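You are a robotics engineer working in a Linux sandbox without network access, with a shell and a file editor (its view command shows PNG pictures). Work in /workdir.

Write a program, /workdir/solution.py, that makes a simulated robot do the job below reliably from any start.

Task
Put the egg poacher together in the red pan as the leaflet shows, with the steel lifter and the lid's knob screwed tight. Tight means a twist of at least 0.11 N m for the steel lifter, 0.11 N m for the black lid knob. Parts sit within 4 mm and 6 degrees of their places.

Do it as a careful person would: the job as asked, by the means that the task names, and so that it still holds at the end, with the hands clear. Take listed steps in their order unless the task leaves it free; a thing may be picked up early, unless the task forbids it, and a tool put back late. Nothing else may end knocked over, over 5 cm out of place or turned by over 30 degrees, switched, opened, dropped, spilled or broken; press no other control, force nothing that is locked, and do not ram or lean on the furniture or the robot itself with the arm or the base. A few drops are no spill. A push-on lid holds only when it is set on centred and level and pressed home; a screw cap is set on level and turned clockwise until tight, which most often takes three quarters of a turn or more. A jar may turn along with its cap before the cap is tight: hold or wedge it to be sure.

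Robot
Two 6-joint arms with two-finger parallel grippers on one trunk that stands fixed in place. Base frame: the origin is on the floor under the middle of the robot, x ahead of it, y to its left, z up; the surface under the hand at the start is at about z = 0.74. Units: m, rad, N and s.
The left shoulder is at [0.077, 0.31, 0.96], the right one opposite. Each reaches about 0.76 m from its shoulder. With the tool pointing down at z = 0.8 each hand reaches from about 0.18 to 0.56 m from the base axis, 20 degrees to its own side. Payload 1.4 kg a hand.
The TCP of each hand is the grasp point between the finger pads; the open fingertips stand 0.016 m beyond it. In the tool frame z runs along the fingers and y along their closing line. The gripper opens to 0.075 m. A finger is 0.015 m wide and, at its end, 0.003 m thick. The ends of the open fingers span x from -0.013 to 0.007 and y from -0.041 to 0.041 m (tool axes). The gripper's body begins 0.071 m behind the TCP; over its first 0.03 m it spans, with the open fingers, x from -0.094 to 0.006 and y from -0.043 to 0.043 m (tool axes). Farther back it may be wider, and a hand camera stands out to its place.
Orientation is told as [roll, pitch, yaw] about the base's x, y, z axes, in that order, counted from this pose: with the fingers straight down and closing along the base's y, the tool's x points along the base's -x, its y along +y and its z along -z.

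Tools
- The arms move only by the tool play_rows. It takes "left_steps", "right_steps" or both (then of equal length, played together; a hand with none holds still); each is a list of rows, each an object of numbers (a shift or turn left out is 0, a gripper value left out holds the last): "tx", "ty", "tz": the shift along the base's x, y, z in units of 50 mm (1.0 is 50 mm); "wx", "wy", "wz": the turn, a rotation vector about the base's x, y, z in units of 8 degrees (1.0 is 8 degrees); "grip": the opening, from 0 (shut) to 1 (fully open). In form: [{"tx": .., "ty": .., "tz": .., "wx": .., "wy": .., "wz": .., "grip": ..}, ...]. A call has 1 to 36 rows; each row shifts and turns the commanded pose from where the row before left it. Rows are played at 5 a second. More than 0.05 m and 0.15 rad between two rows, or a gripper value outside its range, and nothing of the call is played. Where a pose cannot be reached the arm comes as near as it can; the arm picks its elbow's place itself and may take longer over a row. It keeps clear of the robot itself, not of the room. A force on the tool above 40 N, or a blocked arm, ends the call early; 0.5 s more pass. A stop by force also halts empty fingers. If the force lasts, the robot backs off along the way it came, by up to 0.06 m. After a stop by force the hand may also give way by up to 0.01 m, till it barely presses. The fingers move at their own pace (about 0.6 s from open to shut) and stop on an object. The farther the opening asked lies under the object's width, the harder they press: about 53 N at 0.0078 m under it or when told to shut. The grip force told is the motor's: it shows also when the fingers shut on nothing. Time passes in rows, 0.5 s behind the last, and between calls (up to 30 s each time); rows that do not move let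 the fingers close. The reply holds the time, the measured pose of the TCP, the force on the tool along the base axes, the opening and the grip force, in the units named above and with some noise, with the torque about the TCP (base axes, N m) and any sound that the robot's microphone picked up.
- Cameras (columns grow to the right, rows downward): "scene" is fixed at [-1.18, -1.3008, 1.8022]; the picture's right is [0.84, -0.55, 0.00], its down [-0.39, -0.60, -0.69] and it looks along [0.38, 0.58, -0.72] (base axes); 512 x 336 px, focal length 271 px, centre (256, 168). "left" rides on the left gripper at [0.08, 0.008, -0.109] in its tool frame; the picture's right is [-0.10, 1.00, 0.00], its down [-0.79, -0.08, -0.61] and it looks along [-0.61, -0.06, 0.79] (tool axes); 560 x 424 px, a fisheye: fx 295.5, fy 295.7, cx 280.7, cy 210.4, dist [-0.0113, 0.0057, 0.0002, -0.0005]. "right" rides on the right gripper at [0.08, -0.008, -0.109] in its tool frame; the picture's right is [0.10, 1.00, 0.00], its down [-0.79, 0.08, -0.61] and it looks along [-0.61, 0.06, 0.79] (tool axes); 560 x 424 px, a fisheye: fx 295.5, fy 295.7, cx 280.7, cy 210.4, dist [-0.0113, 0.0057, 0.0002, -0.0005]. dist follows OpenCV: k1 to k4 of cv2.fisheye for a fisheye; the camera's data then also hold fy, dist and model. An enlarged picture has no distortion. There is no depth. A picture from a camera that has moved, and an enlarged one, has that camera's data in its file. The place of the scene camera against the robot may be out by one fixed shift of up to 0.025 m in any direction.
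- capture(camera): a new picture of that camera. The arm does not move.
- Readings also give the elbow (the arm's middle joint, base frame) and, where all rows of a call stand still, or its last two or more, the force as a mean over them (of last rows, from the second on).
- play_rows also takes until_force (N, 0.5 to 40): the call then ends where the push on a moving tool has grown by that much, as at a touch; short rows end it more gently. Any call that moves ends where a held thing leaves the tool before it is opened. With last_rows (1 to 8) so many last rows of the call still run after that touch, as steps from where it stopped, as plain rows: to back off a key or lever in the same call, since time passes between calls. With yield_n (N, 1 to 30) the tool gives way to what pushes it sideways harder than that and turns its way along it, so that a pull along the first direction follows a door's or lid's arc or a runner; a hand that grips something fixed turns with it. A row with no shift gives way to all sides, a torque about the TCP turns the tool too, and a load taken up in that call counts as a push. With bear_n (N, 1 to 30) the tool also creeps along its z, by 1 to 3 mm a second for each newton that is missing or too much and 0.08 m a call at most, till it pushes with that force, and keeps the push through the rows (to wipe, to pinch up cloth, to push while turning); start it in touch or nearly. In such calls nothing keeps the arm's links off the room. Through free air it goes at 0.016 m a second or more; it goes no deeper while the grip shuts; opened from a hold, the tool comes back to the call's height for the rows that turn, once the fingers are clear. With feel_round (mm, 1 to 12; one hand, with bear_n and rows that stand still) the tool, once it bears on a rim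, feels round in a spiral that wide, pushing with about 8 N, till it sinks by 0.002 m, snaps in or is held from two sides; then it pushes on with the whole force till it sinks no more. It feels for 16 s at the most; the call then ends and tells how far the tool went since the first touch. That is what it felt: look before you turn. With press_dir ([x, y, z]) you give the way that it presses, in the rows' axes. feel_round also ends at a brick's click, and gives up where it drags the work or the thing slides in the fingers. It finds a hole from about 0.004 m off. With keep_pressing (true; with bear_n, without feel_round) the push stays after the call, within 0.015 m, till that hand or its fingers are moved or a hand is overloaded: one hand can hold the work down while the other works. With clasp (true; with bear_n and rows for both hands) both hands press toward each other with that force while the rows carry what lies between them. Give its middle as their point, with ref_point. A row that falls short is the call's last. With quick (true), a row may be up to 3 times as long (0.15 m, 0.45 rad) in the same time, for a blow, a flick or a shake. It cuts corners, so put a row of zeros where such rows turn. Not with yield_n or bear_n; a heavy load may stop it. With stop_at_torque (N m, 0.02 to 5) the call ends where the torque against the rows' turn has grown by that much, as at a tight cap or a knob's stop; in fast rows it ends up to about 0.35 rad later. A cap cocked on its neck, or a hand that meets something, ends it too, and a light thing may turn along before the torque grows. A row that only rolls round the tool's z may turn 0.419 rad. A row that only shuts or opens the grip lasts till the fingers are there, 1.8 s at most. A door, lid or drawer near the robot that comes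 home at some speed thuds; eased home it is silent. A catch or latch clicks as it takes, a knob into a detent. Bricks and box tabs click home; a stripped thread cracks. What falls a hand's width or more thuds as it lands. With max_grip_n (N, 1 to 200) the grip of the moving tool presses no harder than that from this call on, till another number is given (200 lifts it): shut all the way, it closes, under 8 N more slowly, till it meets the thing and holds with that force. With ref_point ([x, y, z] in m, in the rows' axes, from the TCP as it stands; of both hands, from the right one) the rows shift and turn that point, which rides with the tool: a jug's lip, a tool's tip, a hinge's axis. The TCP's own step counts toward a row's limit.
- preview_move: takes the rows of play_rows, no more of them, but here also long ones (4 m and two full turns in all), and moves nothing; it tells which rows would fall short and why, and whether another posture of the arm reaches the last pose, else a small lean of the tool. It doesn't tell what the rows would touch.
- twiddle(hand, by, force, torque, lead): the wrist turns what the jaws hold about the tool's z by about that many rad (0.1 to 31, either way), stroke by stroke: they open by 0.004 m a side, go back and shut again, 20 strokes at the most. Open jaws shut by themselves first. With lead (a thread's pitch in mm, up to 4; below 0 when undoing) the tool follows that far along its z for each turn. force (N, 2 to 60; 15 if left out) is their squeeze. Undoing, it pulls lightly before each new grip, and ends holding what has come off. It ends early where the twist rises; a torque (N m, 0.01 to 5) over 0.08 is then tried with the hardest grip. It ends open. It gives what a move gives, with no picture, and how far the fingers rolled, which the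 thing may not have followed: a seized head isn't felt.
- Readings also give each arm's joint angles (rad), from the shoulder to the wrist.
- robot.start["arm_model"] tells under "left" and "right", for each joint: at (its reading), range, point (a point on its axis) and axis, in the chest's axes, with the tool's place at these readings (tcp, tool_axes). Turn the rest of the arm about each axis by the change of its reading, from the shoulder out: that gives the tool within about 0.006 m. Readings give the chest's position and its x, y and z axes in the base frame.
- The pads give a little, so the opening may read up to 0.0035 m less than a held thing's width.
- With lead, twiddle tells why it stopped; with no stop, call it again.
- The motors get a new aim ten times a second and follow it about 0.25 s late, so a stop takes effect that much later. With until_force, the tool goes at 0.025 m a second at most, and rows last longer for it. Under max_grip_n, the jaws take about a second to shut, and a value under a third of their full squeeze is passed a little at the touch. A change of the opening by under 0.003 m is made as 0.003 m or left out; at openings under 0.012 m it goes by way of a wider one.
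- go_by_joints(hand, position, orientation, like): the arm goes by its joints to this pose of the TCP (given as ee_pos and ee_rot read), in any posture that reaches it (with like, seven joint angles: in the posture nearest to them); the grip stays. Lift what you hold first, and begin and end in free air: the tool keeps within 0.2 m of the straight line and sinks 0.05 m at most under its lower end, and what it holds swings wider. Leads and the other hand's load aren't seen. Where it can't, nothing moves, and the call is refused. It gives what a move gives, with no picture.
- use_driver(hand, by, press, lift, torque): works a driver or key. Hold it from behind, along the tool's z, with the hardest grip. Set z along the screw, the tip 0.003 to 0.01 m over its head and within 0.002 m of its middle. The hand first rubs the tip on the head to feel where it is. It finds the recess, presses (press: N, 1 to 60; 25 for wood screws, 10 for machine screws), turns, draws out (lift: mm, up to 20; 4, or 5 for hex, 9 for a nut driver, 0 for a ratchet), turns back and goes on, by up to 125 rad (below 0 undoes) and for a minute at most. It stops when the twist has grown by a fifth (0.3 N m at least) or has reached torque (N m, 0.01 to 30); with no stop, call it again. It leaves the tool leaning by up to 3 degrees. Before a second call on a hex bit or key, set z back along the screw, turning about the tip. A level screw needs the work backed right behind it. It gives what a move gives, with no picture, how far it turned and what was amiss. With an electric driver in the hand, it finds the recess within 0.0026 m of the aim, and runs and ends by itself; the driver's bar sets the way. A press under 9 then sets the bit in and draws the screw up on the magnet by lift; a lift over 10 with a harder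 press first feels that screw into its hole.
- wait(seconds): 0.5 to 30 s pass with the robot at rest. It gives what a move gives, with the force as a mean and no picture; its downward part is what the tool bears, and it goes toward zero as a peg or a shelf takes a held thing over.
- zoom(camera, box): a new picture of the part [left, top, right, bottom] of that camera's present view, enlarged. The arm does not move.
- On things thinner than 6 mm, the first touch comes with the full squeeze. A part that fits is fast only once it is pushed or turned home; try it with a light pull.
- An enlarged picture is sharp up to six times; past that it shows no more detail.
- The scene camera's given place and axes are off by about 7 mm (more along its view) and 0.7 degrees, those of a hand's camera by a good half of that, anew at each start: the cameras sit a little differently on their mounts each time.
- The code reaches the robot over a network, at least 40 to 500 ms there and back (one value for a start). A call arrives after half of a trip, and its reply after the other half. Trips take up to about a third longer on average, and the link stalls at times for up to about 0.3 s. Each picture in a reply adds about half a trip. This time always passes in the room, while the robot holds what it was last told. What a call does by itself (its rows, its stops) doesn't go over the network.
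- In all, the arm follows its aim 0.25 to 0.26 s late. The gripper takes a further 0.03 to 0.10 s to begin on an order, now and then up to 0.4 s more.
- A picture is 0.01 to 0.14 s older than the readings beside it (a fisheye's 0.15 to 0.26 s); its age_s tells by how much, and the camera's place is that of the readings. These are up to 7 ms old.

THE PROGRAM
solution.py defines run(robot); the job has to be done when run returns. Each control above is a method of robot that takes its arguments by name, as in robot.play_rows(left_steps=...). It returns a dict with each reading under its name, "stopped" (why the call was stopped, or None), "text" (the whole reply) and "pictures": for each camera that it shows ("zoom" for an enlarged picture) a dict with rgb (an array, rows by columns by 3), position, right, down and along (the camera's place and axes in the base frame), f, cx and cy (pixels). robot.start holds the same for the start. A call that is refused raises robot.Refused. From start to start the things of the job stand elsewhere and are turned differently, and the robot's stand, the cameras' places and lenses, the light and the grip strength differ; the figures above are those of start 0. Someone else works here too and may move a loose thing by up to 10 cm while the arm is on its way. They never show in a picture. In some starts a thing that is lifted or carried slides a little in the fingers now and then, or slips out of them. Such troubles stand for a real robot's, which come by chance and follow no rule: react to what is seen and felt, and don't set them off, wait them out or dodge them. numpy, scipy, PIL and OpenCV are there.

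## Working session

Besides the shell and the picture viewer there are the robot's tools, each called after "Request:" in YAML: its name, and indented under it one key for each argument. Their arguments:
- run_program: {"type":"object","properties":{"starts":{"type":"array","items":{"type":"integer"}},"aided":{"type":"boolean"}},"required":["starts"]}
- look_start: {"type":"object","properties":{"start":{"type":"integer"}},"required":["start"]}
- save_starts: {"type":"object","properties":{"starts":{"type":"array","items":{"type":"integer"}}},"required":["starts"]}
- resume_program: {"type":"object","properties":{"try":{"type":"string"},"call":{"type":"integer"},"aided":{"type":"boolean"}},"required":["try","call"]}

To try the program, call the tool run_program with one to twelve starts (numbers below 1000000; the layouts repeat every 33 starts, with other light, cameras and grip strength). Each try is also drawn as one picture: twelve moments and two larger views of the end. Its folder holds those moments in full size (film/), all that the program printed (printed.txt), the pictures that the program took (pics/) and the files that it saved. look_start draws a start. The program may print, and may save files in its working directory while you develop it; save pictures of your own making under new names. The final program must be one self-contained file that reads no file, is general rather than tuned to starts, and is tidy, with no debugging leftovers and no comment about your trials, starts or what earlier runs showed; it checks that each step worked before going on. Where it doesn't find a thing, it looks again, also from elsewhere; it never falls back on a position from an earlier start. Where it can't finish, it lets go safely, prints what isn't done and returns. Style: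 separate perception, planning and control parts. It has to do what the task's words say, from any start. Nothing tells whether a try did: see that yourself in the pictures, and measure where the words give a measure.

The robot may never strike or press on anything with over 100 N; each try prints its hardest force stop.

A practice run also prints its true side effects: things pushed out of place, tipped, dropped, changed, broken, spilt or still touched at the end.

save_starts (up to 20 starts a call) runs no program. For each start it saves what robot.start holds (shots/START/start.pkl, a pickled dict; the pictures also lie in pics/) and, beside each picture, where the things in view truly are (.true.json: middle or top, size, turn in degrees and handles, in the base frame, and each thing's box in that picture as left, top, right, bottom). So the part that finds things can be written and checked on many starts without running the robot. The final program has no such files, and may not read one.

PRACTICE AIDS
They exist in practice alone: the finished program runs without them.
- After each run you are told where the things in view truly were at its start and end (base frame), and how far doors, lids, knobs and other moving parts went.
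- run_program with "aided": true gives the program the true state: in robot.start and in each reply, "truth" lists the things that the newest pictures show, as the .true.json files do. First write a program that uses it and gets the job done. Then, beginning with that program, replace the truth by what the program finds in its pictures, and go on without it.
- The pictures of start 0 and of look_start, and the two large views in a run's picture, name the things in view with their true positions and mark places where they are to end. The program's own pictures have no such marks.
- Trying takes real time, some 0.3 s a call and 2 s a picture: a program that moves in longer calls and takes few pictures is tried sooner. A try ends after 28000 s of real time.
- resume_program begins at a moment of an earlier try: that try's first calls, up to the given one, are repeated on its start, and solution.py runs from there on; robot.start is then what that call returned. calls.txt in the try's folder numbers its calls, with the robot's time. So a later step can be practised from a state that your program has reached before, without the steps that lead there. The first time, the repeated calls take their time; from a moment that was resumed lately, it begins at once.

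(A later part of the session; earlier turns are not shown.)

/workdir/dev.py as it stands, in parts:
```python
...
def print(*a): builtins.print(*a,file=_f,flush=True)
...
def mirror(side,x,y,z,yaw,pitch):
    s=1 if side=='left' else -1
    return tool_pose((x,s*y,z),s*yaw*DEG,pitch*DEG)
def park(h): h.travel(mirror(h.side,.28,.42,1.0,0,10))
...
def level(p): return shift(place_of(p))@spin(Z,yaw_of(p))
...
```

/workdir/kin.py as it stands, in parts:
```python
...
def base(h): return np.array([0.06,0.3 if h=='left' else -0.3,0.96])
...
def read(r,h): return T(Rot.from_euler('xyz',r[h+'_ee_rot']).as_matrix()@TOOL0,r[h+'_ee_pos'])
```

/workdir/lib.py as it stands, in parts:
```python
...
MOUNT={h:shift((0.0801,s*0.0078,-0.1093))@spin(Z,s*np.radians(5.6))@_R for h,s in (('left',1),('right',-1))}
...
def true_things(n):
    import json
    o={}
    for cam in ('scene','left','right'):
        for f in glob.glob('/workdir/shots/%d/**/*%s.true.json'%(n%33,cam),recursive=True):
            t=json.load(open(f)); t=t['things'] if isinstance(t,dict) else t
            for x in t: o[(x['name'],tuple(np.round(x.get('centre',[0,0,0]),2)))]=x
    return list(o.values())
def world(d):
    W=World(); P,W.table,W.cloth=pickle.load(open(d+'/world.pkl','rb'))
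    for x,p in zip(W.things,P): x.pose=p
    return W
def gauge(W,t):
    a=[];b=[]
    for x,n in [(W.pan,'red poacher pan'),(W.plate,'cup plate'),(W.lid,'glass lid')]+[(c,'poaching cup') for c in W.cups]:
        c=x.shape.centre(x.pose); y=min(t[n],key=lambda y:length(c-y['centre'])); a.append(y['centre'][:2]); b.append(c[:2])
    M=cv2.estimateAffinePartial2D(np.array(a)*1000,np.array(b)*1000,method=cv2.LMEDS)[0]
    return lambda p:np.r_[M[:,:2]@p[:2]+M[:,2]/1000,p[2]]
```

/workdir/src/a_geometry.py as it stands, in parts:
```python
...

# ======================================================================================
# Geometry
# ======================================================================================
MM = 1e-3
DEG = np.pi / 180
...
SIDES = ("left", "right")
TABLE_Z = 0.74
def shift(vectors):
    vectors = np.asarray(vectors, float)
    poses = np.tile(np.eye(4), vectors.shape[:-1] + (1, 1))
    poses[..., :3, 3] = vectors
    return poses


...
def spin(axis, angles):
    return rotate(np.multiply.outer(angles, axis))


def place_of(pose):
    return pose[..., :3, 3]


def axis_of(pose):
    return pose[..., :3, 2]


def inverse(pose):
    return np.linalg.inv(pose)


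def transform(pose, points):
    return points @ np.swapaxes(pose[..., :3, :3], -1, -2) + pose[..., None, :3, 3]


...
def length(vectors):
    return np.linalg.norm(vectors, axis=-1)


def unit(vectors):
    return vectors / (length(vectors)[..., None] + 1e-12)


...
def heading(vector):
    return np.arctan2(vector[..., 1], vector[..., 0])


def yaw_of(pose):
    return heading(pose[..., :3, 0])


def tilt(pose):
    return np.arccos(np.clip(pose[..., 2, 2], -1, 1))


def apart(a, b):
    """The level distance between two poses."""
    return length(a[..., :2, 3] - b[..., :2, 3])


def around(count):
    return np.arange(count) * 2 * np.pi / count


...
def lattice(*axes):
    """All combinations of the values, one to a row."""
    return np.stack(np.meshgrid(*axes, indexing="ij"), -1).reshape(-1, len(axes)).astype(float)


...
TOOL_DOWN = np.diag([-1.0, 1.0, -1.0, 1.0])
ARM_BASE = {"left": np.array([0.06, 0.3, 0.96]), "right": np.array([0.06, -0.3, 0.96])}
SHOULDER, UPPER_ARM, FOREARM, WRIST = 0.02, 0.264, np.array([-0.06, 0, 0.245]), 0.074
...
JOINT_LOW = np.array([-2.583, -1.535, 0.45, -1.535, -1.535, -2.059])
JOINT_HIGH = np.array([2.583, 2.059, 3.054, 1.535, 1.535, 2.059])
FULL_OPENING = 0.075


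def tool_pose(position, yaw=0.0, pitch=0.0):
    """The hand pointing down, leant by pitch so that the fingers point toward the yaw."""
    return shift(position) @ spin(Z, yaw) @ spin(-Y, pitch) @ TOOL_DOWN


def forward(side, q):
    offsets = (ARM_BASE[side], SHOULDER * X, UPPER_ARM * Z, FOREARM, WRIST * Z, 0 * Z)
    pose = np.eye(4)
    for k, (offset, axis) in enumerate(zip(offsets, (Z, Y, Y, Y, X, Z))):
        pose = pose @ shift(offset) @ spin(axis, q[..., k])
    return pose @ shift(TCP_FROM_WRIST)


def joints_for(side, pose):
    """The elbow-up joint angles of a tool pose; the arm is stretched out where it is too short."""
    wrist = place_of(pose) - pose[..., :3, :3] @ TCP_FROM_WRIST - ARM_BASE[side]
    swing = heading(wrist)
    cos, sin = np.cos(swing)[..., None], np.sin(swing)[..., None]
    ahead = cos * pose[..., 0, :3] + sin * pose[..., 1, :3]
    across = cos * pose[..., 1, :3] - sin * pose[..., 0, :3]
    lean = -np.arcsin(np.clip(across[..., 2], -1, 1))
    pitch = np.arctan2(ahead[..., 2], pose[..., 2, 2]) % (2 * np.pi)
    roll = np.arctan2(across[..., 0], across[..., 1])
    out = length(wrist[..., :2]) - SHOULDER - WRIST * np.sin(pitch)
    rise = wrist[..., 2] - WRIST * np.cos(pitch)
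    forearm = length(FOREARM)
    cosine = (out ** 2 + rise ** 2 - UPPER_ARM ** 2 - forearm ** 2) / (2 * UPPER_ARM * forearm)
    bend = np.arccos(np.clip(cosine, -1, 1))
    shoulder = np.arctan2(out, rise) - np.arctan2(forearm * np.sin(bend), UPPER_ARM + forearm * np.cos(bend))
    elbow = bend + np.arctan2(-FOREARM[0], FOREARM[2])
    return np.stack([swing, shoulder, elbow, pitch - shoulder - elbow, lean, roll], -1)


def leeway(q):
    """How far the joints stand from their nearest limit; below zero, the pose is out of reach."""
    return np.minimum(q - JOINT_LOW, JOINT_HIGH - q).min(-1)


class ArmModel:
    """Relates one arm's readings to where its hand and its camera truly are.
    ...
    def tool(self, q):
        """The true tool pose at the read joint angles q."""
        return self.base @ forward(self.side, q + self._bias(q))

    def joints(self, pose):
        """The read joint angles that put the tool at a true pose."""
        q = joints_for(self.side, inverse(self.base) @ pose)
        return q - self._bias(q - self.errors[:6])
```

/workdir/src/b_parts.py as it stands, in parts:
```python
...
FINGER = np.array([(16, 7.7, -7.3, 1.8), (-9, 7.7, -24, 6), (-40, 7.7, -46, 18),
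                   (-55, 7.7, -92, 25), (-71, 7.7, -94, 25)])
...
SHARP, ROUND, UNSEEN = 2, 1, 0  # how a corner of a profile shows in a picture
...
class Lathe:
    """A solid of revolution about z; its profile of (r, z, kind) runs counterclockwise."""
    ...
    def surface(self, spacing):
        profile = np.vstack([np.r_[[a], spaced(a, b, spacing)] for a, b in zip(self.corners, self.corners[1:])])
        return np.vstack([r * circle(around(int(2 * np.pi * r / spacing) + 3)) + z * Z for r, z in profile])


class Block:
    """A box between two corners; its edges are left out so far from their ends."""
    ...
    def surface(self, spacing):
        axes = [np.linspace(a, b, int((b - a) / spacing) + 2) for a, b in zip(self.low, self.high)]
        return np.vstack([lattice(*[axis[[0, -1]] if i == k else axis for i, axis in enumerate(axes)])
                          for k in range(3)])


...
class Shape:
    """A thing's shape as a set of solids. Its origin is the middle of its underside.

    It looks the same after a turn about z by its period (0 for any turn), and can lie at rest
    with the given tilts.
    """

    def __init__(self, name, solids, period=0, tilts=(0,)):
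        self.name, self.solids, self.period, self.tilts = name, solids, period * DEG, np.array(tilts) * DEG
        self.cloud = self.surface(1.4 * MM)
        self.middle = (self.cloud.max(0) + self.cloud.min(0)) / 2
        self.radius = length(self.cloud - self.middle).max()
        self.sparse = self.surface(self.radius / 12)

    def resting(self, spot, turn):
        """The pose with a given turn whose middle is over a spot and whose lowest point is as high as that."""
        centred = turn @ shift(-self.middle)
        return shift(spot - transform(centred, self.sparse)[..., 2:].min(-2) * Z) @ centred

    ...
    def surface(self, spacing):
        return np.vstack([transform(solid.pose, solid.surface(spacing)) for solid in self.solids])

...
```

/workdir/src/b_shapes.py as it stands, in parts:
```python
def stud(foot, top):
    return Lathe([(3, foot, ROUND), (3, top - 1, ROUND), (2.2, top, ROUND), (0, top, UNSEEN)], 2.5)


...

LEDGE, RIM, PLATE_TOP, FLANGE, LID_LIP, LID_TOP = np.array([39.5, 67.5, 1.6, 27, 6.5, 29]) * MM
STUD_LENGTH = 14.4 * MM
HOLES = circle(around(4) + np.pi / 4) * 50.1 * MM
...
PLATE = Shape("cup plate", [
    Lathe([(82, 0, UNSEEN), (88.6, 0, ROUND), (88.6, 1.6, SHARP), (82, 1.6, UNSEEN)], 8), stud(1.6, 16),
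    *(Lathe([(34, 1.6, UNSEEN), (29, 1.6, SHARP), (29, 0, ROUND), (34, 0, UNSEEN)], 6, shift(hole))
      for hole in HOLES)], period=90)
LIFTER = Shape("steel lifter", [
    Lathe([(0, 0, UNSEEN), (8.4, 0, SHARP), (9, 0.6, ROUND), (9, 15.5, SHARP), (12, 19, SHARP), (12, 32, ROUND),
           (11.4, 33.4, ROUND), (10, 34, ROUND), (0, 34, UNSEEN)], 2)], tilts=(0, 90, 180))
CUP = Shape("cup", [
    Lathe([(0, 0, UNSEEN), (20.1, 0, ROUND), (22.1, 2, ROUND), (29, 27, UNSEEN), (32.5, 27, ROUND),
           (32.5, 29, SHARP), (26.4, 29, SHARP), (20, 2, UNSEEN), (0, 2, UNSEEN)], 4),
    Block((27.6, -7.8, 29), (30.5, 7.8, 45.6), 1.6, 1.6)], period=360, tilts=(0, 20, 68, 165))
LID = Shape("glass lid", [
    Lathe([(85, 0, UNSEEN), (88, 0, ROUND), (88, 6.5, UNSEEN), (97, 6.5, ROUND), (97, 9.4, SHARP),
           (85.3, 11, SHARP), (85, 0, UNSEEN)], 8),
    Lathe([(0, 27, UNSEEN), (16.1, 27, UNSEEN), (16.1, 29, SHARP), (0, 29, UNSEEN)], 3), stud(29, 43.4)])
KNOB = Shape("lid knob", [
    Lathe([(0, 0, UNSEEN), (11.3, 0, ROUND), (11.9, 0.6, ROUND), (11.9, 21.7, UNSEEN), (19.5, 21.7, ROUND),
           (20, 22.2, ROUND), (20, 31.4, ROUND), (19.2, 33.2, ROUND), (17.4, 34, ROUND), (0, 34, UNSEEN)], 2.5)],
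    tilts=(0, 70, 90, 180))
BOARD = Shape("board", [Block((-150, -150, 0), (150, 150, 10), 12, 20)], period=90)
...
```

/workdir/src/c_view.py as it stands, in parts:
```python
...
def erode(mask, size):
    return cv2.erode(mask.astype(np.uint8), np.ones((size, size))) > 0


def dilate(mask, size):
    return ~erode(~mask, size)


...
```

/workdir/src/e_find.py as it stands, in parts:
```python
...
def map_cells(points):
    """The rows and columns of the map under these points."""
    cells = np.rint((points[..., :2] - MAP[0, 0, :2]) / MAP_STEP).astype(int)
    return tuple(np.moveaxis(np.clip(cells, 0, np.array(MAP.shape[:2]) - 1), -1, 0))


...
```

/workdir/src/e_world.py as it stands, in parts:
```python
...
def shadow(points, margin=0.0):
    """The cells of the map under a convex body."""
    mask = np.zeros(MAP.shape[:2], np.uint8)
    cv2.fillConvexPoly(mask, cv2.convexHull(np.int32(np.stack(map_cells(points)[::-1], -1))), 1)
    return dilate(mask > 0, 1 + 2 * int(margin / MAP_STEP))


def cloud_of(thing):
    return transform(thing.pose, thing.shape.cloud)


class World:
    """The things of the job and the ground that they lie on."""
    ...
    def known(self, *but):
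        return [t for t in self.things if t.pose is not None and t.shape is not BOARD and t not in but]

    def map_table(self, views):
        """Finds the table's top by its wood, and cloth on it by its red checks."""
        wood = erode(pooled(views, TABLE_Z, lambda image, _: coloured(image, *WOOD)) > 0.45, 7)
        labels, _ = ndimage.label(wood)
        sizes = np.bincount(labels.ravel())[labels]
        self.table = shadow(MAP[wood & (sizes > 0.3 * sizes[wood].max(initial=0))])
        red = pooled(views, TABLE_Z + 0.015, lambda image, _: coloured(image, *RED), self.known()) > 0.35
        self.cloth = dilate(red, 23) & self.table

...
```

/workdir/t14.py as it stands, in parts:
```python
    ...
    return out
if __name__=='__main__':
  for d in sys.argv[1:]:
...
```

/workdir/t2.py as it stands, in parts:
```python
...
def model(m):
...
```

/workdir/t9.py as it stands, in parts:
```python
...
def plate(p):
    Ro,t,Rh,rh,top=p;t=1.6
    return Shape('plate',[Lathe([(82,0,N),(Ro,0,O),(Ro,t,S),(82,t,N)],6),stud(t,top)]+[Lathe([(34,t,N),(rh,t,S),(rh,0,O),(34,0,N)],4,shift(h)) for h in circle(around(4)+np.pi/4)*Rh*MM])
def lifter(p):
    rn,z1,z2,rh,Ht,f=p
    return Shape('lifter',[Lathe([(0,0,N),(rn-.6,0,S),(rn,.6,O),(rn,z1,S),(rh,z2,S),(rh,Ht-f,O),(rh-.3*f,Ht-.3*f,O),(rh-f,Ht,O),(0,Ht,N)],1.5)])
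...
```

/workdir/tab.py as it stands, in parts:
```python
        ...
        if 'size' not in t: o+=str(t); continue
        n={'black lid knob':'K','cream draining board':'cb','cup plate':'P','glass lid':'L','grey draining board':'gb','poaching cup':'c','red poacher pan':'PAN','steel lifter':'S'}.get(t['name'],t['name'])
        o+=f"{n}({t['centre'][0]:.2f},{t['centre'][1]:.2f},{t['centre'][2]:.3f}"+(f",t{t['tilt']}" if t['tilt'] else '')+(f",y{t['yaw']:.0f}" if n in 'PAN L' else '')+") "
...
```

```bash
cd /workdir; cp -r src src_old2; python3 - <<'E'
import re
def sub(f,a,b):
    s=open(f).read(); assert s.count(a)==1,(f,a,s.count(a)); open(f,'w').write(s.replace(a,b))
g='src/a_geometry.py'
sub(g,'''def place_of(pose):''','''def raised(pose, heights):
    return shift(np.multiply.outer(heights, Z)) @ pose


def levelled(pose):
    return shift(place_of(pose)) @ spin(Z, yaw_of(pose))


def place_of(pose):''')
sub(g,'''FULL_OPENING = 0.075


def tool_pose(position, yaw=0.0, pitch=0.0):
    """The hand pointing down, leant by pitch so that the fingers point toward the yaw."""
    return shift(position) @ spin(Z, yaw) @ spin(-Y, pitch) @ TOOL_DOWN
''','''ELBOW_STRAIGHT = np.arctan2(-FOREARM[0], FOREARM[2])
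STIFFNESS = np.array([80, 80, 80, 20, 10, 10])  # of the joints, in N m a radian
FULL_OPENING = 0.075
PAD = np.array([0.3, 0, 11]) * MM  # the middle of the fingers' ends, in the tool frame


def tool_pose(pad, yaw=0.0, pitch=0.0):
    """The hand with its pads at a point, leant from straight down so that it points toward the yaw."""
    return shift(pad) @ spin(Z, yaw) @ spin(-Y, pitch) @ TOOL_DOWN @ shift(-PAD)
''')
sub(g,'''def joints_for(side, pose):
    """The elbow-up joint angles of a tool pose; the arm is stretched out where it is too short."""''','''def joints_for(side, pose, least_elbow=ELBOW_STRAIGHT):
    """The elbow-up joint angles of a tool pose; the tool falls short rather than stretch the elbow farther."""''')
sub(g,"bend = np.arccos(np.clip(cosine, -1, 1))","bend = np.arccos(np.clip(cosine, -1, np.cos(least_elbow - ELBOW_STRAIGHT)))")
sub(g,"elbow = bend + np.arctan2(-FOREARM[0], FOREARM[2])","elbow = bend + ELBOW_STRAIGHT")
sub(g,"JOINT_HIGH = np.array([2.583, 2.059, 3.054,","JOINT_HIGH = np.array([2.583, 2.059, 2.88,")
sub(g,'''def leeway(q):''','''def give(side, q, force):
    """How far the soft joints have to be sent past q for the pads to exert a force there."""
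    poses = forward(side, q[..., None, :] + np.r_[np.zeros((1, 6)), 1e-6 * np.eye(6)])
    work = place_of(poses @ shift(PAD)) @ force
    return (work[..., 1:] - work[..., :1]) / 1e-6 / STIFFNESS


def leeway(q):''')
sub(g,'''    def joints(self, pose):
        """The read joint angles that put the tool at a true pose."""
        q = joints_for(self.side, inverse(self.base) @ pose)''','''    def joints(self, pose, least_elbow=ELBOW_STRAIGHT):
        """The read joint angles that put the tool at a true pose."""
        q = joints_for(self.side, inverse(self.base) @ pose, least_elbow)''')
g='src/b_parts.py'
sub(g,'''    It looks the same after a turn about z by its period (0 for any turn), and can lie at rest
    with the given tilts.
    """

    def __init__(self, name, solids, period=0, tilts=(0,)):
        self.name, self.solids, self.period, self.tilts = name, solids, period * DEG, np.array(tilts) * DEG
''','''    It looks the same after a turn about z by its period (0 for any turn), and can lie at rest
    with the given tilts. Its filling takes up room but hides nothing.
    """

    def __init__(self, name, solids, period=0, tilts=(0,), weight=0.0, filling=()):
        self.name, self.solids, self.filling, self.weight = name, solids, filling, weight
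        self.period, self.tilts = period * DEG, np.array(tilts) * DEG
''')
sub(g,"solid.surface(spacing)) for solid in self.solids])","solid.surface(spacing)) for solid in (*self.solids, *self.filling)])")
g='src/b_shapes.py'
sub(g,"      for hole in HOLES)], period=90)","      for hole in HOLES)], period=90, weight=1.5, filling=[Lathe([(82, 1.6, UNSEEN), (0, 1.6, UNSEEN)], 8)])")
sub(g,"stud(29, 43.4)])","stud(29, 43.4)],\n    weight=3.3, filling=[Lathe([(85, 11, UNSEEN), (55, 21.5, UNSEEN), (16, 27, UNSEEN)], 8)])")
sub(g,"LEDGE, RIM, PLATE_TOP, FLANGE, LID_LIP, LID_TOP = np.array([39.5,","LEDGE, RIM, PLATE_TOP, FLANGE, LID_LIP, LID_TOP = np.array([40,")
sub('src/e_world.py',"self.known()) > 0.35\n        self.cloth = dilate(red, 23) & self.table","self.known()) > 0.2\n        self.cloth = dilate(red, 29) & self.table")
E
sed -i 's/^def grasp(point,az,pitch).*/grasp=tool_pose/; s/^PAD=.*//; s/return tool_pose((x,s\*y,z),s\*yaw\*DEG,pitch\*DEG)/return tool_pose((x,s*y,z),s*yaw*DEG,pitch*DEG)@shift(PAD)/' dev.py
cat > src/f_plan.py <<'E'


# ======================================================================================
# Planning
# ======================================================================================

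def finger_points(opening):
    """Points on the lower part of both fingers, in the tool frame."""
    points = []
    for z in np.r_[16:-9:-4, -9:-41:-7.7]:
        near, far, thick = (np.interp(-z, -FINGER[:, 0], FINGER[:, k]) for k in (1, 2, 3))
        across = np.linspace(near, far, 5 if z > -10 else 8)
        points.append(lattice(across, np.outer((1, -1), opening / 2 / MM + np.array([0, thick])).ravel(), (z,)))
    return np.vstack(points) * MM


def body_points(opening):
    """Points on the rest of the hand: the fingers' heels, the body, the camera and the wrist."""
    wide = max(45, opening / 2 / MM + 25)
    blocks = (((-46, -wide, -55), (8, wide, -42)), ((-94, -wide, -100), (9, wide, -56)),
              ((-94, -68, -170), (9, 68, -100)), ((10, -22, -135), (105, 22, -100)), ((-90, -45, -215), (2, 45, -170)))
    return np.vstack([Block(low, high, 20).surface(22 * MM) for low, high in blocks])


class Relief:
    """How high things stand over each cell of the map."""

    def __init__(self, heights):
        self.heights, self._widened = heights.astype(np.float32), {}

    def clearance(self, poses, points, margin):
        """For each pose, how far its points stay above everything that lies within a margin of them."""
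        if margin not in self._widened:
            size = 1 + 2 * round(margin / MAP_STEP)
            disc = cv2.getStructuringElement(cv2.MORPH_ELLIPSE, (size + 2, size + 2))[1:-1, 1:-1]
            self._widened[margin] = cv2.dilate(self.heights, disc.copy())
        gaps = [np.zeros(0)]
        for k in range(0, len(poses), 500):
            placed = transform(poses[k:k + 500].astype(np.float32), points.astype(np.float32))
            gaps.append((placed[..., 2] - self._widened[margin][map_cells(placed)]).min(-1))
        return np.concatenate(gaps)


def route(model, heights, start, goal, points):
    """Joint angles that take the tool from the angles start to the pose goal, as low as is safe for its points."""
    relief, end = Relief(np.maximum(heights, TABLE_Z + 0.05)), model.joints(goal, 0.75)
    line = model.tool(np.linspace(start, end, 30))
    for altitude in np.arange(TABLE_Z, 1.12, 0.01):
        across = model.joints(raised(line, np.maximum(altitude - line[:, 2, 3], 0)), 0.75)
        if relief.clearance(model.tool(across), points, 20 * MM).min() > 15 * MM:
            return np.r_[np.linspace(start, across[0], 8), across, np.linspace(across[-1], end, 8)]
    raise Mishap("there is no free way for the hand")


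# ---- Grasps --------------------------------------------------------------------------

def tips_at(r, z):
    """The pads' place, for each pitch, that keeps the fingertips at a height."""
    return lambda pitch: np.outer(z + 5 * np.cos(pitch) + 7.4 * abs(np.sin(pitch)), Z) + r * X


def pads_at(z):
    return lambda pitch: np.outer(np.full(len(pitch), z), Z)


class Grip:
    """A way to hold a part, given in mm and degrees, with its tool poses in the part's frame.

    The poses have a row for each pitch and a column for each turn about the part's axis.
    """

    def __init__(self, pads, width, opening, force, pitches, turns=range(0, 360, 15), cost=0.0, fall=0.0):
        self.width, self.opening, self.force, self.fall = width * MM, opening * MM, force, fall * MM
        self.pitches, self.cost = np.array(pitches) * DEG, cost
        self.poses = tool_pose(pads(self.pitches)[:, None] * MM, np.array(turns) * DEG, self.pitches[:, None])
        self.fingers, self.body = finger_points(self.opening), body_points(self.opening)


ANY_PITCH, FROM_ABOVE, FROM_BELOW = range(-180, 180, 5), range(-30, 46, 5), np.r_[-180:-90:10, 100:180:10]
GRIPS = {
    PLATE: [Grip(tips_at(0, 4.1), 4.5, 22, 200, FROM_ABOVE)],
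    LID: [Grip(tips_at(0, 31), 4.5, 22, 200, FROM_ABOVE)],
    LIFTER: [Grip(pads_at(25), 22.5, 42, 40, ANY_PITCH), Grip(pads_at(8), 16.5, 42, 40, FROM_BELOW, cost=2)],
    KNOB: [Grip(pads_at(27), 38, 58, 40, ANY_PITCH), Grip(pads_at(8), 22, 58, 40, FROM_BELOW, cost=1)],
    CUP: [Grip(tips_at(29, 31.5), 15, 28, 20, FROM_ABOVE, turns=(0, 180)),
          Grip(pads_at(28), 63, 75, 10, range(-180, 180, 10), cost=6, fall=7),
          Grip(pads_at(12), 49, 75, 10, FROM_BELOW, cost=6)],
}
HOVER = 35 * MM


def backed_off(tools, distance):
    """The tool poses moved upward without a shift along the fingers' closing line."""
    closing = tools[..., :3, 1]
    return shift(distance * unit(Z - closing * closing[..., 2:])) @ tools


def upright_frame(shape, pose):
    """The pose, for a round part turned about its axis so that its y lies level."""
    axis = axis_of(pose)
    return pose if shape.period else shift(place_of(pose)) @ spin(Z, heading(axis)) @ spin(Y, tilt(pose))


class Rater:
    """Rates tool poses by how easily an arm reaches them and by how much room the hand has there."""

    def __init__(self, heights, models):
        beside_trunk = (abs(MAP[..., 1]) < 0.4) * np.select([MAP[..., 0] < 0.12, MAP[..., 0] < 0.15], [1.1, 0.86])
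        self.relief, self.models = Relief(np.maximum(heights, beside_trunk)), models

    def rate(self, side, grip, tools):
        """The cost of each of an array of tool poses; infinite where it can't be used."""
        costs = np.full(tools.shape[:-2], np.inf)
        index = np.argwhere((tools[..., 2, 2] < -np.cos(56 * DEG)) & (abs(tools[..., 2, 1]) < np.sin(32 * DEG)))
        q = self.models[side].joints(tools[tuple(index.T)])
        reached = (leeway(q) > 0.1) & (q[:, 2] > 0.8)
        index, q = index[reached], q[reached]
        poses = tools[tuple(index.T)]
        cost = 8 * np.maximum(1.2 - q[:, 2], 0) + q[:, 4] ** 2 + 0.3 * q[:, 5] ** 2 + grip.cost \
            + 4 * (1 + poses[:, 2, 2]) + 8 * poses[:, 2, 1] ** 2
        hover = backed_off(poses, HOVER)
        q = self.models[side].joints(hover)
        cost[(leeway(q) < 0.04) | (q[:, 2] < 0.65)] = np.inf
        for at, points, margin, gap, penalty in (
                (poses, grip.fingers, 2, 1, np.inf), (poses, grip.body, 12, 3, np.inf), (hover, grip.fingers, 4, 1, np.inf),
                (poses, grip.fingers, 4, 1, 3), (poses, grip.fingers, 8, 1, 1), (poses, grip.body, 20, 10, 1.5)):
            left = np.flatnonzero(np.isfinite(cost))
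            cost[left[self.relief.clearance(at[left], points, margin * MM) < gap * MM]] += penalty
        costs[tuple(index.T)] = cost
        return costs


# ---- From where a part lies to where it belongs --------------------------------------

@dataclass(eq=False)
class Place:
    """Where a part can be set down: on a base, relative to that, or else on the table."""
    local: np.ndarray
    hover: float = 15 * MM  # how far above it the part is still free of everything
    base: Thing = None
    cost: float = 0.0

    @property
    def pose(self):
        return self.local if self.base is None else levelled(self.base.pose) @ self.local


HOP = 12  # the cost of picking a part up once more


def stopovers(world, thing, random):
    """Random places on free, flat ground, at which a part can be left to take it again otherwise."""
    shape, ground = thing.shape, world.ground()
    flat = (cv2.morphologyEx(ground, cv2.MORPH_GRADIENT, np.ones((3, 3))) < 3 * MM) & erode(world.table, 21)
    free = (world.heights(thing) - ground < 3 * MM) & ~world.cloth & ~world.ribs
    flat, free = (ndimage.distance_transform_edt(mask, MAP_STEP) for mask in (flat, free))
    near = np.minimum(*(length((MAP - base)[..., :2]) for base in ARM_BASE.values())) < 0.55
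    cells = np.argwhere((flat > 0.7 * shape.radius + 15 * MM) & (free > shape.radius + 15 * MM) & near)
    places = []
    for i, j in random.permutation(cells)[:{PLATE: 60, LID: 120}.get(shape, 240)]:
        lean = 0 if random.random() < 0.6 or len(shape.tilts) == 1 else shape.tilts[1]
        pose = shape.resting(MAP[i, j] + ground[i, j] * Z, spin(Z, random.uniform(0, 2 * np.pi)) @ spin(Y, lean))
        places.append(Place(pose, cost=2 * apart(pose, thing.pose) + 3 * (lean > 0) + 3 * np.exp(-30 * (free[i, j] - shape.radius))))
    return places


class Planner:
    """Chooses the grasps and stopovers that bring a part to one of its goals at the least cost."""

    def __init__(self, world, thing, goals, models, seed=0):
        self.world, self.shape, self.goals = world, thing.shape, goals
        self.rater = Rater(world.heights(thing), models)
        self.places = goals + stopovers(world, thing, np.random.default_rng(seed))
        self.ways = list(itertools.product(SIDES, GRIPS[thing.shape]))
        at = {way: self._pooled(self._place_costs(*way, way[1].poses)) for way in self.ways}
        self.rest = np.array([place.cost if place in goals else np.inf for place in self.places])
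        for _ in range(5):
            self.onward = {way: (at[way] + self.rest[:, None, None]).min(0) for way in self.ways}
            from_there = np.min([(at[way] + self.onward[way]).min((1, 2)) for way in self.ways], 0)
            self.rest[len(goals):] = (HOP + from_there + [place.cost for place in self.places])[len(goals):]

    def _pooled(self, costs):
        """For a round part, the turn about its axis is free each time."""
        return costs if self.shape.period else costs.min(-1, keepdims=True)

    def _releases(self, grip):
        """The part's pose at each place when the fingers let go of it."""
        return np.array([raised(place.pose, grip.fall * (place in self.goals)) for place in self.places])

    def _place_costs(self, side, grip, grasps):
        costs = self.rater.rate(side, grip, self._releases(grip)[:, None, None] @ grasps)
        if self.shape in (LIFTER, KNOB):
            pitch = np.arctan2(-grasps[..., 2, 0], -grasps[..., 2, 2])
            costs[:len(self.goals)] += np.where(abs(pitch - 13 * DEG) < 26 * DEG, 8 * (pitch - 20 * DEG) ** 2, np.inf)
        return costs

    def grasp(self, pose):
        """The best way to pick the part up at a pose: its cost, the side, the grip and the tool pose in the part's frame."""
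        frame, options = upright_frame(self.shape, pose), []
        sunk = -Relief(self.world.ground()).clearance(frame[None], self.shape.sparse, 0)[0]
        for side, grip in self.ways:
            costs = self.rater.rate(side, grip, raised(frame, np.clip(sunk, 0, 3 * MM)) @ grip.poses) + self.onward[side, grip]
            best = np.unravel_index(costs.argmin(), costs.shape)
            options.append((costs[best], side, grip, inverse(pose) @ frame @ grip.poses[best]))
        return min(options, key=lambda option: option[0])

    def placing(self, side, grip, held):
        """The best place for the part as it sits in the hand, and the tool pose there."""
        grasps = spin(Z, around(1 if self.shape.period else 36)[None]) @ inverse(held)
        if not self.shape.period:
            grasps = spin(Z, -heading(inverse(held)[:3, 1]) + np.pi / 2) @ grasps
        costs = self._place_costs(side, grip, grasps)[:, 0] + np.minimum(self.rest, 1000)[:, None]
        if not np.isfinite(costs.min()):
            raise Mishap(f"there is no place for the {self.shape.name} as it is held")
        place, turn = np.unravel_index(costs.argmin(), costs.shape)
        return self.places[place], self._releases(grip)[place] @ grasps[0, turn]


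def plan_strokes(world, screw, models):
    """The side and the tool poses, in the screw's frame, of the best clockwise stroke on its head."""
    grip, rater, options = GRIPS[screw.shape][0], Rater(world.heights(screw), models), []
    pitches, turns = np.arange(0, 41, 5) * DEG, around(72)
    grasps = tool_pose(grip.poses[0, 0, :3] @ np.r_[PAD, 1], turns, pitches[:, None])
    for side in SIDES:
        costs = rater.rate(side, grip, shift(place_of(screw.pose)) @ grasps)
        for count in range(7, 30, 2):
            worst = ndimage.maximum_filter1d(costs, count, mode="wrap") + 120 / count
            pitch, turn = np.unravel_index(worst.argmin(), worst.shape)
            options.append((worst[pitch, turn], side, grasps[pitch, (turn + count // 2 - np.arange(count)) % 72]))
    cost, side, stroke = min(options, key=lambda option: option[0])
    if not np.isfinite(cost):
        raise Mishap(f"no hand can turn the {screw.shape.name}")
    return side, stroke
E
python3 - <<'E'
def sub(f,a,b):
    s=open(f).read(); assert s.count(a)==1,(f,a,s.count(a)); open(f,'w').write(s.replace(a,b))
sub('/workdir/src/e_world.py','''    def map_table(self, views):''','''    def ground(self):
        """The height of the table and of what lies flat on it, over the map."""
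        ground = np.full(MAP.shape[:2], TABLE_Z, np.float32)
        for board in self.boards:
            if board.pose is not None:
                ground[shadow(cloud_of(board))] = TABLE_Z + 10 * MM
        return ground

    def heights(self, *but):
        """The height of everything but some things, over the map."""
        heights = self.ground() + 9 * MM * self.ribs + 45 * MM * self.cloth
        for thing in self.known(*but):
            points = cloud_of(thing)
            np.maximum.at(heights, map_cells(points), points[:, 2])
        return heights

    def map_table(self, views):''')
sub('/workdir/src/a_geometry.py','''# ======================================================================================
# Geometry''','''
class Mishap(Exception):
    """A step went otherwise than planned."""


# ======================================================================================
# Geometry''')
sub('/workdir/src/b_shapes.py','tilts=(0, 20, 68, 165))','tilts=(0, 68, 20, 165))')
sub('/workdir/src/b_shapes.py','tilts=(0, 70, 90, 180))','tilts=(0, 90, 70, 180))')
E
cat > t18.py <<'E'
from lib import *
def synth(n,rnd):
    T=true_things(n); W=World(); by={}
    for t in T: by.setdefault(t['name'],[]).append(t)
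    def put(x,t,yaw=None):
        lean=t['tilt']*DEG; yaw=t['yaw']*DEG if yaw is None else yaw
        turn=spin(Z,rnd.uniform(0,7))@spin(Y,lean)@spin(Z,rnd.uniform(0,7)) if lean else spin(Z,yaw)
        x.pose=shift(t['centre'])@turn@shift(-x.shape.middle)
    t=by['red poacher pan'][0]; put(W.pan,t,(t['yaw']+90)*DEG); px=t['centre'][0]
    put(W.plate,by['cup plate'][0]); put(W.lid,dict(by['glass lid'][0],tilt=0)); put(W.knob,by['black lid knob'][0]); put(W.lifter,by['steel lifter'][0])
    for c,t in zip(W.cups,by['poaching cup']): put(c,t)
    for b,k in zip(W.boards,('grey draining board','cream draining board')):
        t=by[k][0]; b.pose=shift(np.r_[t['centre'][:2],0.74])@spin(Z,t['yaw']*DEG)
    t=by.get('leaflet',[dict(centre=[px+.24,W.pan.pose[1,3],0],yaw=-90)])[0]
    W.leaflet.pose=shift(np.r_[t['centre'][:2],0.74])@spin(Z,(t['yaw']+90)*DEG)@shift((-0.085,0,0))
    W.table=(MAP[...,0]>W.boards[0].pose[0,3]-0.19)&(abs(MAP[...,1]-W.pan.pose[1,3])<0.65)
    W.ribs=shadow(cloud_of(W.plate)); W.cloth=(MAP[...,1]<W.pan.pose[1,3]-0.46)&(MAP[...,0]>px)&~shadow(cloud_of(W.lid),0.02)
    g=Relief(W.ground())
    for x in [W.lifter,W.knob]+W.cups:
        x.pose=raised(x.pose,max(0,-g.clearance(x.pose[None],x.shape.cloud,0)[0]))
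    return W
models={s:ArmModel(s,MOUNT[s]) for s in SIDES}
def pinfo(side,T):
    q=models[side].joints(T); return 'e%.1f'%q[2]
def bring(W,x,goals,P=None):
    out=''
    for hop in range(5):
        P=P or Planner(W,x,goals,models,hop)
        c,side,grip,g=P.grasp(x.pose)
        if not np.isfinite(c): return out+' FAIL',None
        place,T=P.placing(side,grip,inverse(g))
        pts=np.vstack([grip.fingers,grip.body,transform(inverse(g),x.shape.sparse)])
        try: r=route(models[side],W.heights(x),models[side].joints(backed_off(x.pose@g,HOVER)),raised(T,place.hover),pts); top=models[side].tool(r)[:,2,3].max()
        except Mishap: top=9
        out+='%s%d:%d%s '%(side[0],GRIPS[x.shape].index(grip),c,'' if top<0.94 else '^%.2f'%top)
        x.pose=raised(T@inverse(g),-grip.fall*(place in goals)); P=None
        if place in goals: return out,place
    return out+' LOOP',None
def screw(W,x):
    try: side,st=plan_strokes(W,x,models); return '[%s%d p%d]'%(side[0],5*len(st)-5,round(180-tilt(st[0])/DEG))
    except Mishap: return '[NOSCREW]'
if __name__=='__main__':
  for n in map(int,sys.argv[1:]):
    t0=time.time(); W=synth(n,np.random.default_rng(n)); o='%d: '%n
    o+='P '+bring(W,W.plate,[Place(shift(LEDGE*Z)@spin(Z,a),0.036,W.pan) for a in around(4)])[0]
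    o+='| S '+bring(W,W.lifter,[Place(shift((PLATE_TOP+0.007)*Z),0.012,W.plate)])[0]+screw(W,W.lifter)
    goals=[Place(shift(h+(PLATE_TOP-FLANGE)*Z)@spin(Z,heading(h)),0.035,W.plate) for h in HOLES]; cups=list(W.cups)
    while cups:
        P=[Planner(W,c,goals,models) for c in cups]; k=np.argmin([p.grasp(c.pose)[0] for p,c in zip(P,cups)])
        s,pl=bring(W,cups.pop(k),goals,P[k]); o+='| c '+s
        if pl: goals=[g for g in goals if g is not pl]
    o+='| L '+bring(W,W.lid,[Place(shift((RIM-LID_LIP)*Z),0.018,W.pan)])[0]
    o+='| K '+bring(W,W.knob,[Place(shift((LID_TOP+0.0032)*Z),0.016,W.lid)])[0]+screw(W,W.knob)
    print(o,round(time.time()-t0),flush=True)
E
export OMP_NUM_THREADS=1; (python3 t18.py 0 1 > o1.txt 2>&1 & python3 t18.py 21 31 > o2.txt 2>&1; wait); cat o1.txt o2.txt
```

```text
0: P l0:0 | S l0:32 l0:15 l0:0 [l140 p15]| c l1:12 | c l1:12 | c l1:17 | c  FAIL| L r0:1 | K r0:2 [l140 p25] 70
1: P l0:0 | S l0:17 l0:0 [l120 p35]| c l1:12 | c l1:15 | c l1:16 | c  FAIL| L r0:2 | K r0:15 l0:0 [l110 p40] 68
21: P l0:2 | S l0:36 l0:18 r0:1 [r80 p40]| c  FAIL| c  FAIL| c  FAIL| c  FAIL| L r0:1 | K r0:2 [r80 p40] 59
31: P l0:1 | S  FAIL[NOSCREW]| c l1:13 | c l1:17 | c  FAIL| c  FAIL| L r0:1 | K l0:1 [l100 p40] 55
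```

```bash
cd /workdir; cat > t19.py <<'E'
from t18 import *
for n in map(int,sys.argv[1:]):
    W=synth(n,np.random.default_rng(n)); W.plate.pose=levelled(W.pan.pose)@shift(LEDGE*Z); W.lifter.pose=raised(W.plate.pose,PLATE_TOP)
    R=Rater(W.heights(),models); print(n,place_of(W.pan.pose))
    for h in HOLES:
        G=W.plate.pose@shift(h+(PLATE_TOP-FLANGE)*Z)@spin(Z,heading(h)); o=''
        for r in (29,25.5):
          for z in (31.5,36):
            g=Grip(tips_at(r,z),15,26,20,FROM_ABOVE,turns=(0,180))
            for s in SIDES:
                c=R.rate(s,g,G@g.poses); ok=np.isfinite(c)
                o+=' %s%d/%d:%s'%(s[0],r,z,'-' if not ok.any() else '%.0f(%d)'%(c.min(),ok.sum()))
        g=GRIPS[CUP][1]
        for s in SIDES:
            c=R.rate(s,g,raised(G,g.fall)@g.poses); o+=' F%s %.0f'%(s[0],c.min())
        print(round(heading(h)/DEG),o)
E
python3 t19.py 0 1 13 21 16
```

```text
0 [0.48 0.09 0.74]
45  l29/31:- r29/31:- l29/36:- r29/36:- l25/31:5(8) r25/31:- l25/36:5(9) r25/36:- Fl 7 Fr inf
135  l29/31:- r29/31:- l29/36:- r29/36:- l25/31:4(5) r25/31:- l25/36:4(6) r25/36:- Fl 6 Fr inf
-135  l29/31:- r29/31:- l29/36:- r29/36:- l25/31:5(8) r25/31:- l25/36:5(11) r25/36:5(2) Fl 7 Fr inf
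-45  l29/31:- r29/31:- l29/36:- r29/36:- l25/31:5(2) r25/31:- l25/36:5(2) r25/36:- Fl inf Fr inf
1 [0.53 0.09 0.74]
45  l29/31:- r29/31:- l29/36:- r29/36:- l25/31:7(5) r25/31:- l25/36:7(6) r25/36:- Fl 10 Fr inf
135  l29/31:- r29/31:- l29/36:- r29/36:- l25/31:4(3) r25/31:- l25/36:4(4) r25/36:- Fl 6 Fr inf
-135  l29/31:- r29/31:- l29/36:- r29/36:- l25/31:7(2) r25/31:- l25/36:6(4) r25/36:- Fl 9 Fr inf
-45  l29/31:- r29/31:- l29/36:- r29/36:- l25/31:6(2) r25/31:- l25/36:6(2) r25/36:- Fl inf Fr infTraceback (most recent call last):
  File "/workdir/t19.py", line 3, in <module>
    W=synth(n,np.random.default_rng(n)); W.plate.pose=levelled(W.pan.pose)@shift(LEDGE*Z); W.lifter.pose=raised(W.plate.pose,PLATE_TOP)
  File "/workdir/t18.py", line 13, in synth
    t=by[k][0]; b.pose=shift(np.r_[t['centre'][:2],0.74])@spin(Z,t['yaw']*DEG)
      ~~^^^
KeyError: 'grey draining board'
```

```bash
cd /workdir; sed -i 's/Grip(tips_at(29, 31.5), 15, 28, 20/Grip(tips_at(25.5, 32.5), 15, 27, 20/; s/range(-180, 180, 10), cost=6, fall=7/range(-180, 180, 10), cost=10, fall=7/' src/f_plan.py
python3 - <<'E'
s=open('t18.py').read()
s=s.replace("t=by[k][0]; b.pose","t=by.get(k,[dict(centre=place_of(W.pan.pose)+[-0.045,0.3 if 'grey' in k else -0.3,0],yaw=0)])[0]; b.pose")
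open('t18.py','w').write(s)
E
python3 t19.py 13 21 16 22| sed 's/ [lr]29[^ ]*//g'; export OMP_NUM_THREADS=1; (timeout 560 python3 t18.py 0 2 4 6 8 12 14 16 > o1.txt 2>&1 & timeout 560 python3 t18.py 21 5 9 11 13 17 22 27 > o2.txt 2>&1; wait); cat o1.txt o2.txt
```

```text
13 [0.58 0.14 0.74]
45  l25/31:- r25/31:- l25/36:- r25/36:- Fl inf Fr inf
135  l25/31:7(1) r25/31:- l25/36:4(3) r25/36:- Fl 13 Fr inf
-135  l25/31:- r25/31:- l25/36:- r25/36:- Fl inf Fr inf
-45  l25/31:9(1) r25/31:- l25/36:9(1) r25/36:- Fl inf Fr inf
21 [ 0.57 -0.04  0.74]
45  l25/31:- r25/31:- l25/36:- r25/36:- Fl inf Fr inf
135  l25/31:- r25/31:- l25/36:- r25/36:- Fl inf Fr inf
-135  l25/31:- r25/31:- l25/36:- r25/36:6(1) Fl inf Fr inf
-45  l25/31:- r25/31:- l25/36:- r25/36:- Fl inf Fr inf
16 [0.52 0.2  0.74]
45  l25/31:- r25/31:- l25/36:5(3) r25/36:- Fl 11 Fr inf
135  l25/31:4(5) r25/31:- l25/36:4(5) r25/36:- Fl 10 Fr inf
-135  l25/31:4(5) r25/31:- l25/36:4(5) r25/36:- Fl 10 Fr inf
-45  l25/31:- r25/31:- l25/36:5(3) r25/36:- Fl inf Fr inf
22 [0.42 0.03 0.74]
45  l25/31:5(9) r25/31:6(1) l25/36:5(12) r25/36:5(3) Fl 11 Fr inf
135  l25/31:4(6) r25/31:6(9) l25/36:4(6) r25/36:6(11) Fl 10 Fr 11
-135  l25/31:5(9) r25/31:4(5) l25/36:5(13) r25/36:4(5) Fl 10 Fr 10
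-45  l25/31:5(3) r25/31:6(10) l25/36:4(4) r25/36:6(13) Fl 12 Fr 11
0: P l0:0 | S l0:32 l0:15 l0:0 [l140 p15]| c l0:4 | c l0:4 | c l0:5 | c r0:18 l0:5 | L r0:1 | K r0:2 [l140 p25] 76
2: P l0:1 | S l0:19 l0:1 [r100 p40]| c l0:5 | c r0:8 | c l0:9 | c l0:20 r0:5 | L r0:1 | K r0:1 [r90 p40] 51
4: P l0:0 | S l0:33 l0:16 l0:0 [l130 p25]| c l0:4 | c l0:5 | c l0:6 | c r0:8 | L r0:1 | K r0:1 [l120 p30] 59
6: P l0:0 | S l0:35 l0:16 l0:0 [l140 p5]| c l0:4 | c l0:5 | c l0:18 l0:5 | c r0:34 l1:21 | L r0:2 | K  FAIL[l30 p20] 59
8: P l0:0 | S l0:19 l0:0 [l140 p15]| c l0:4 | c l0:5 | c l0:7 | c l0:18 l0:4 | L r0:1 | K r0:2 [l140 p25] 46
12: P l0:1 | S l0:19 l0:1 [l110 p40]| c l0:6 | c l0:9 | c  FAIL| c  FAIL| L r0:1 | K l0:1 [l100 p40] 44
14: P l0:0 | S l0:34 l0:16 l0:0 [l140 p5]| c l0:4 | c l0:5 | c l0:5 | c r0:18 l0:4 | L r0:4 | K  FAIL[l50 p0] 55
16: P l0:0 | S  FAIL[NOSCREW]| c l0:4 | c l0:4 | c r0:36 l1:23 | c  FAIL| L l0:4 | K r0:16 l0:0 [l130 p25] 49
21: P l0:2 | S l0:36 l0:18 r0:1 [r80 p40]| c  FAIL| c  FAIL| c  FAIL| c  FAIL| L r0:1 | K r0:2 [r80 p40] 53
5: P l0:0 | S l0:34 l0:16 l0:0 [l120 p35]| c l0:4 | c l0:6 | c l0:6 | c r0:28 l0:8 | L r0:2 | K l0:0 [l120 p40] 52
9: P l0:0 | S  FAIL[l140 p5]| c r0:6 | c r0:9 | c r0:18 r0:5 | c l1:39 l0:5 | L r0:0 | K r0:0 [l140 p15] 51
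11: P l0:0 | S l0:35 l0:17 l0:0 [l130 p30]| c l0:4 | c l0:5 | c r0:18 l0:5 | c l0:21 l0:7 | L r0:4 | K r0:13 l0:0 [l120 p35] 61
13: P l0:1 | S l0:34 l0:17 l0:1 [l100 p40]| c l0:6 | c l0:9 | c  FAIL| c  FAIL| L r0:14 l0:1 | K r0:15 l0:1 [l90 p40] 44
17: P l0:1 | S l0:32 l0:16 l0:0 [l120 p40]| c l0:5 | c l0:8 | c l0:20 l0:7 | c r0:31 l0:11 | L r0:5 | K l0:1 [l110 p40] 45
22: P l0:0 | S l0:17 l0:0 [l140 p5]| c l0:5 | c r0:6 | c r0:7 | c l0:18 l0:5 | L r0:0 | K l0:0 [l140 p10] 46
27: P l0:0 | S  FAIL[l80 p30]| c l0:4 | c l0:5 | c l0:5 | c r0:20 l0:7 | L r0:4 | K l0:3 [l120 p35] 42
```

```bash
cd /workdir; cat > t20.py <<'E'
from t18 import *
n=0
W=synth(n,np.random.default_rng(n)); W.plate.pose=levelled(W.pan.pose)@shift(LEDGE*Z); W.lifter.pose=raised(W.plate.pose,PLATE_TOP)
R=Rater(W.heights(),models); h=HOLES[3]
G=W.plate.pose@shift(h+(PLATE_TOP-FLANGE)*Z)@spin(Z,heading(h)); g=GRIPS[CUP][1]
for p in (10,20,30,40):
    T=(raised(G,g.fall)@g.poses)[(p+180)//10,[0,1,2]]
    q=models['left'].joints(T); print(p,place_of(T)[0],q[:,2],models['left'].joints(backed_off(T,HOVER))[:,2],leeway(q),R.relief.clearance(T,g.fingers,0.002)*1000,R.relief.clearance(T,g.body,0.012)*1000)
    P=transform(T[0],g.body); gap=P[:,2]-R.relief._widened[0.012][map_cells(P)]; print('   ',g.body[gap.argmin()]*1000,P[gap.argmin()])
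print(W.leaflet.pose)
for e in (0.5,0.6,0.7,0.8,1.0):
  print(e,[ (p,round(max(r for r in np.arange(0.3,0.8,0.002) if models['left'].joints(tool_pose((0.06+r,0.3,0.79),0,p*DEG))[2]>e),3)) for p in (0,15,30,45,55)])
E
python3 t20.py | sed 's/np.float64//g'
```

```text
10 [0.52 0.06 0.8 ] [0.6 0.6 0.6] [0.38 0.38 0.38] [0.15 0.15 0.15] [ 1.79  1.79 -3.89] [36.08 32.96 25.46]
    [-10.  -62.5 -42. ] [0.48 0.01 0.84]
20 [0.52 0.06 0.8 ] [1.13 1.15 1.14] [1.07 1.08 1.07] [0.68 0.7  0.69] [ 0.77  0.77 -1.31] [21.47 21.77 21.17]
    [  8.   0. -42.] [0.5  0.07 0.84]
30 [0.52 0.06 0.8 ] [1.46 1.49 1.47] [1.41 1.44 1.42] [1.01 1.04 1.02] [-0.03 -0.03 -0.03] [16.05 16.05 16.05]
    [  8.   0. -42.] [0.5  0.08 0.83]
40 [0.51 0.06 0.8 ] [1.71 1.75 1.73] [1.68 1.71 1.69] [1.17 1.13 1.15] [-0.59 -0.59 -0.59] [-0.17 -0.17 -0.17]
    [ 105.  -22. -100.] [0.4  0.15 0.81]
[[1.   0.   0.   0.64]
 [0.   1.   0.   0.09]
 [0.   0.   1.   0.74]
 [0.   0.   0.   1.  ]]
0.5 [(0, (0.48)), (15, (0.546)), (30, (0.614)), (45, (0.676)), (55, (0.712))]
0.6 [(0, (0.476)), (15, (0.542)), (30, (0.61)), (45, (0.672)), (55, (0.708))]
0.7 [(0, (0.47)), (15, (0.536)), (30, (0.604)), (45, (0.666)), (55, (0.702))]
0.8 [(0, (0.464)), (15, (0.53)), (30, (0.598)), (45, (0.66)), (55, (0.696))]
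1.0 [(0, (0.448)), (15, (0.514)), (30, (0.58)), (45, (0.644)), (55, (0.678))]
```

```bash
cd /workdir; ls runs/018_start0 runs/018_start0/film | head -40; ls -la v | head -30; python3 -c "
import cv2,glob
for f in sorted(glob.glob('runs/018_start0/film/*'))[:3]+glob.glob('runs/018_start0/*.png'): print(f,cv2.imread(f).shape)"
```

```text
runs/018_start0:
calls.txt
film
film.png
log.pkl
log.txt
pics
printed.txt
solution.py

runs/018_start0/film:
00_201s.png
01_226s.png
02_242s.png
03_271s.png
04_305s.png
05_321s.png
06_361s.png
07_381s.png
08_425s.png
09_471s.png
10_496s.png
11_549s.png
total 5648
drwxr-xr-x  2 agent agent    4096 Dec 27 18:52 .
drwxr-xr-x 12 agent agent    4096 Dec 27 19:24 ..
-rw-r--r--  1 agent agent 1913476 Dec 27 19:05 a.png
-rw-r--r--  1 agent agent  537917 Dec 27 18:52 a0.png
-rw-r--r--  1 agent agent  484292 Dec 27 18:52 a5.png
-rw-r--r--  1 agent agent 2827419 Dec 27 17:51 b.png
runs/018_start0/film/00_201s.png (400, 640, 3)
runs/018_start0/film/01_226s.png (400, 640, 3)
runs/018_start0/film/02_242s.png (400, 640, 3)
runs/018_start0/film.png (1000, 1280, 3)
```

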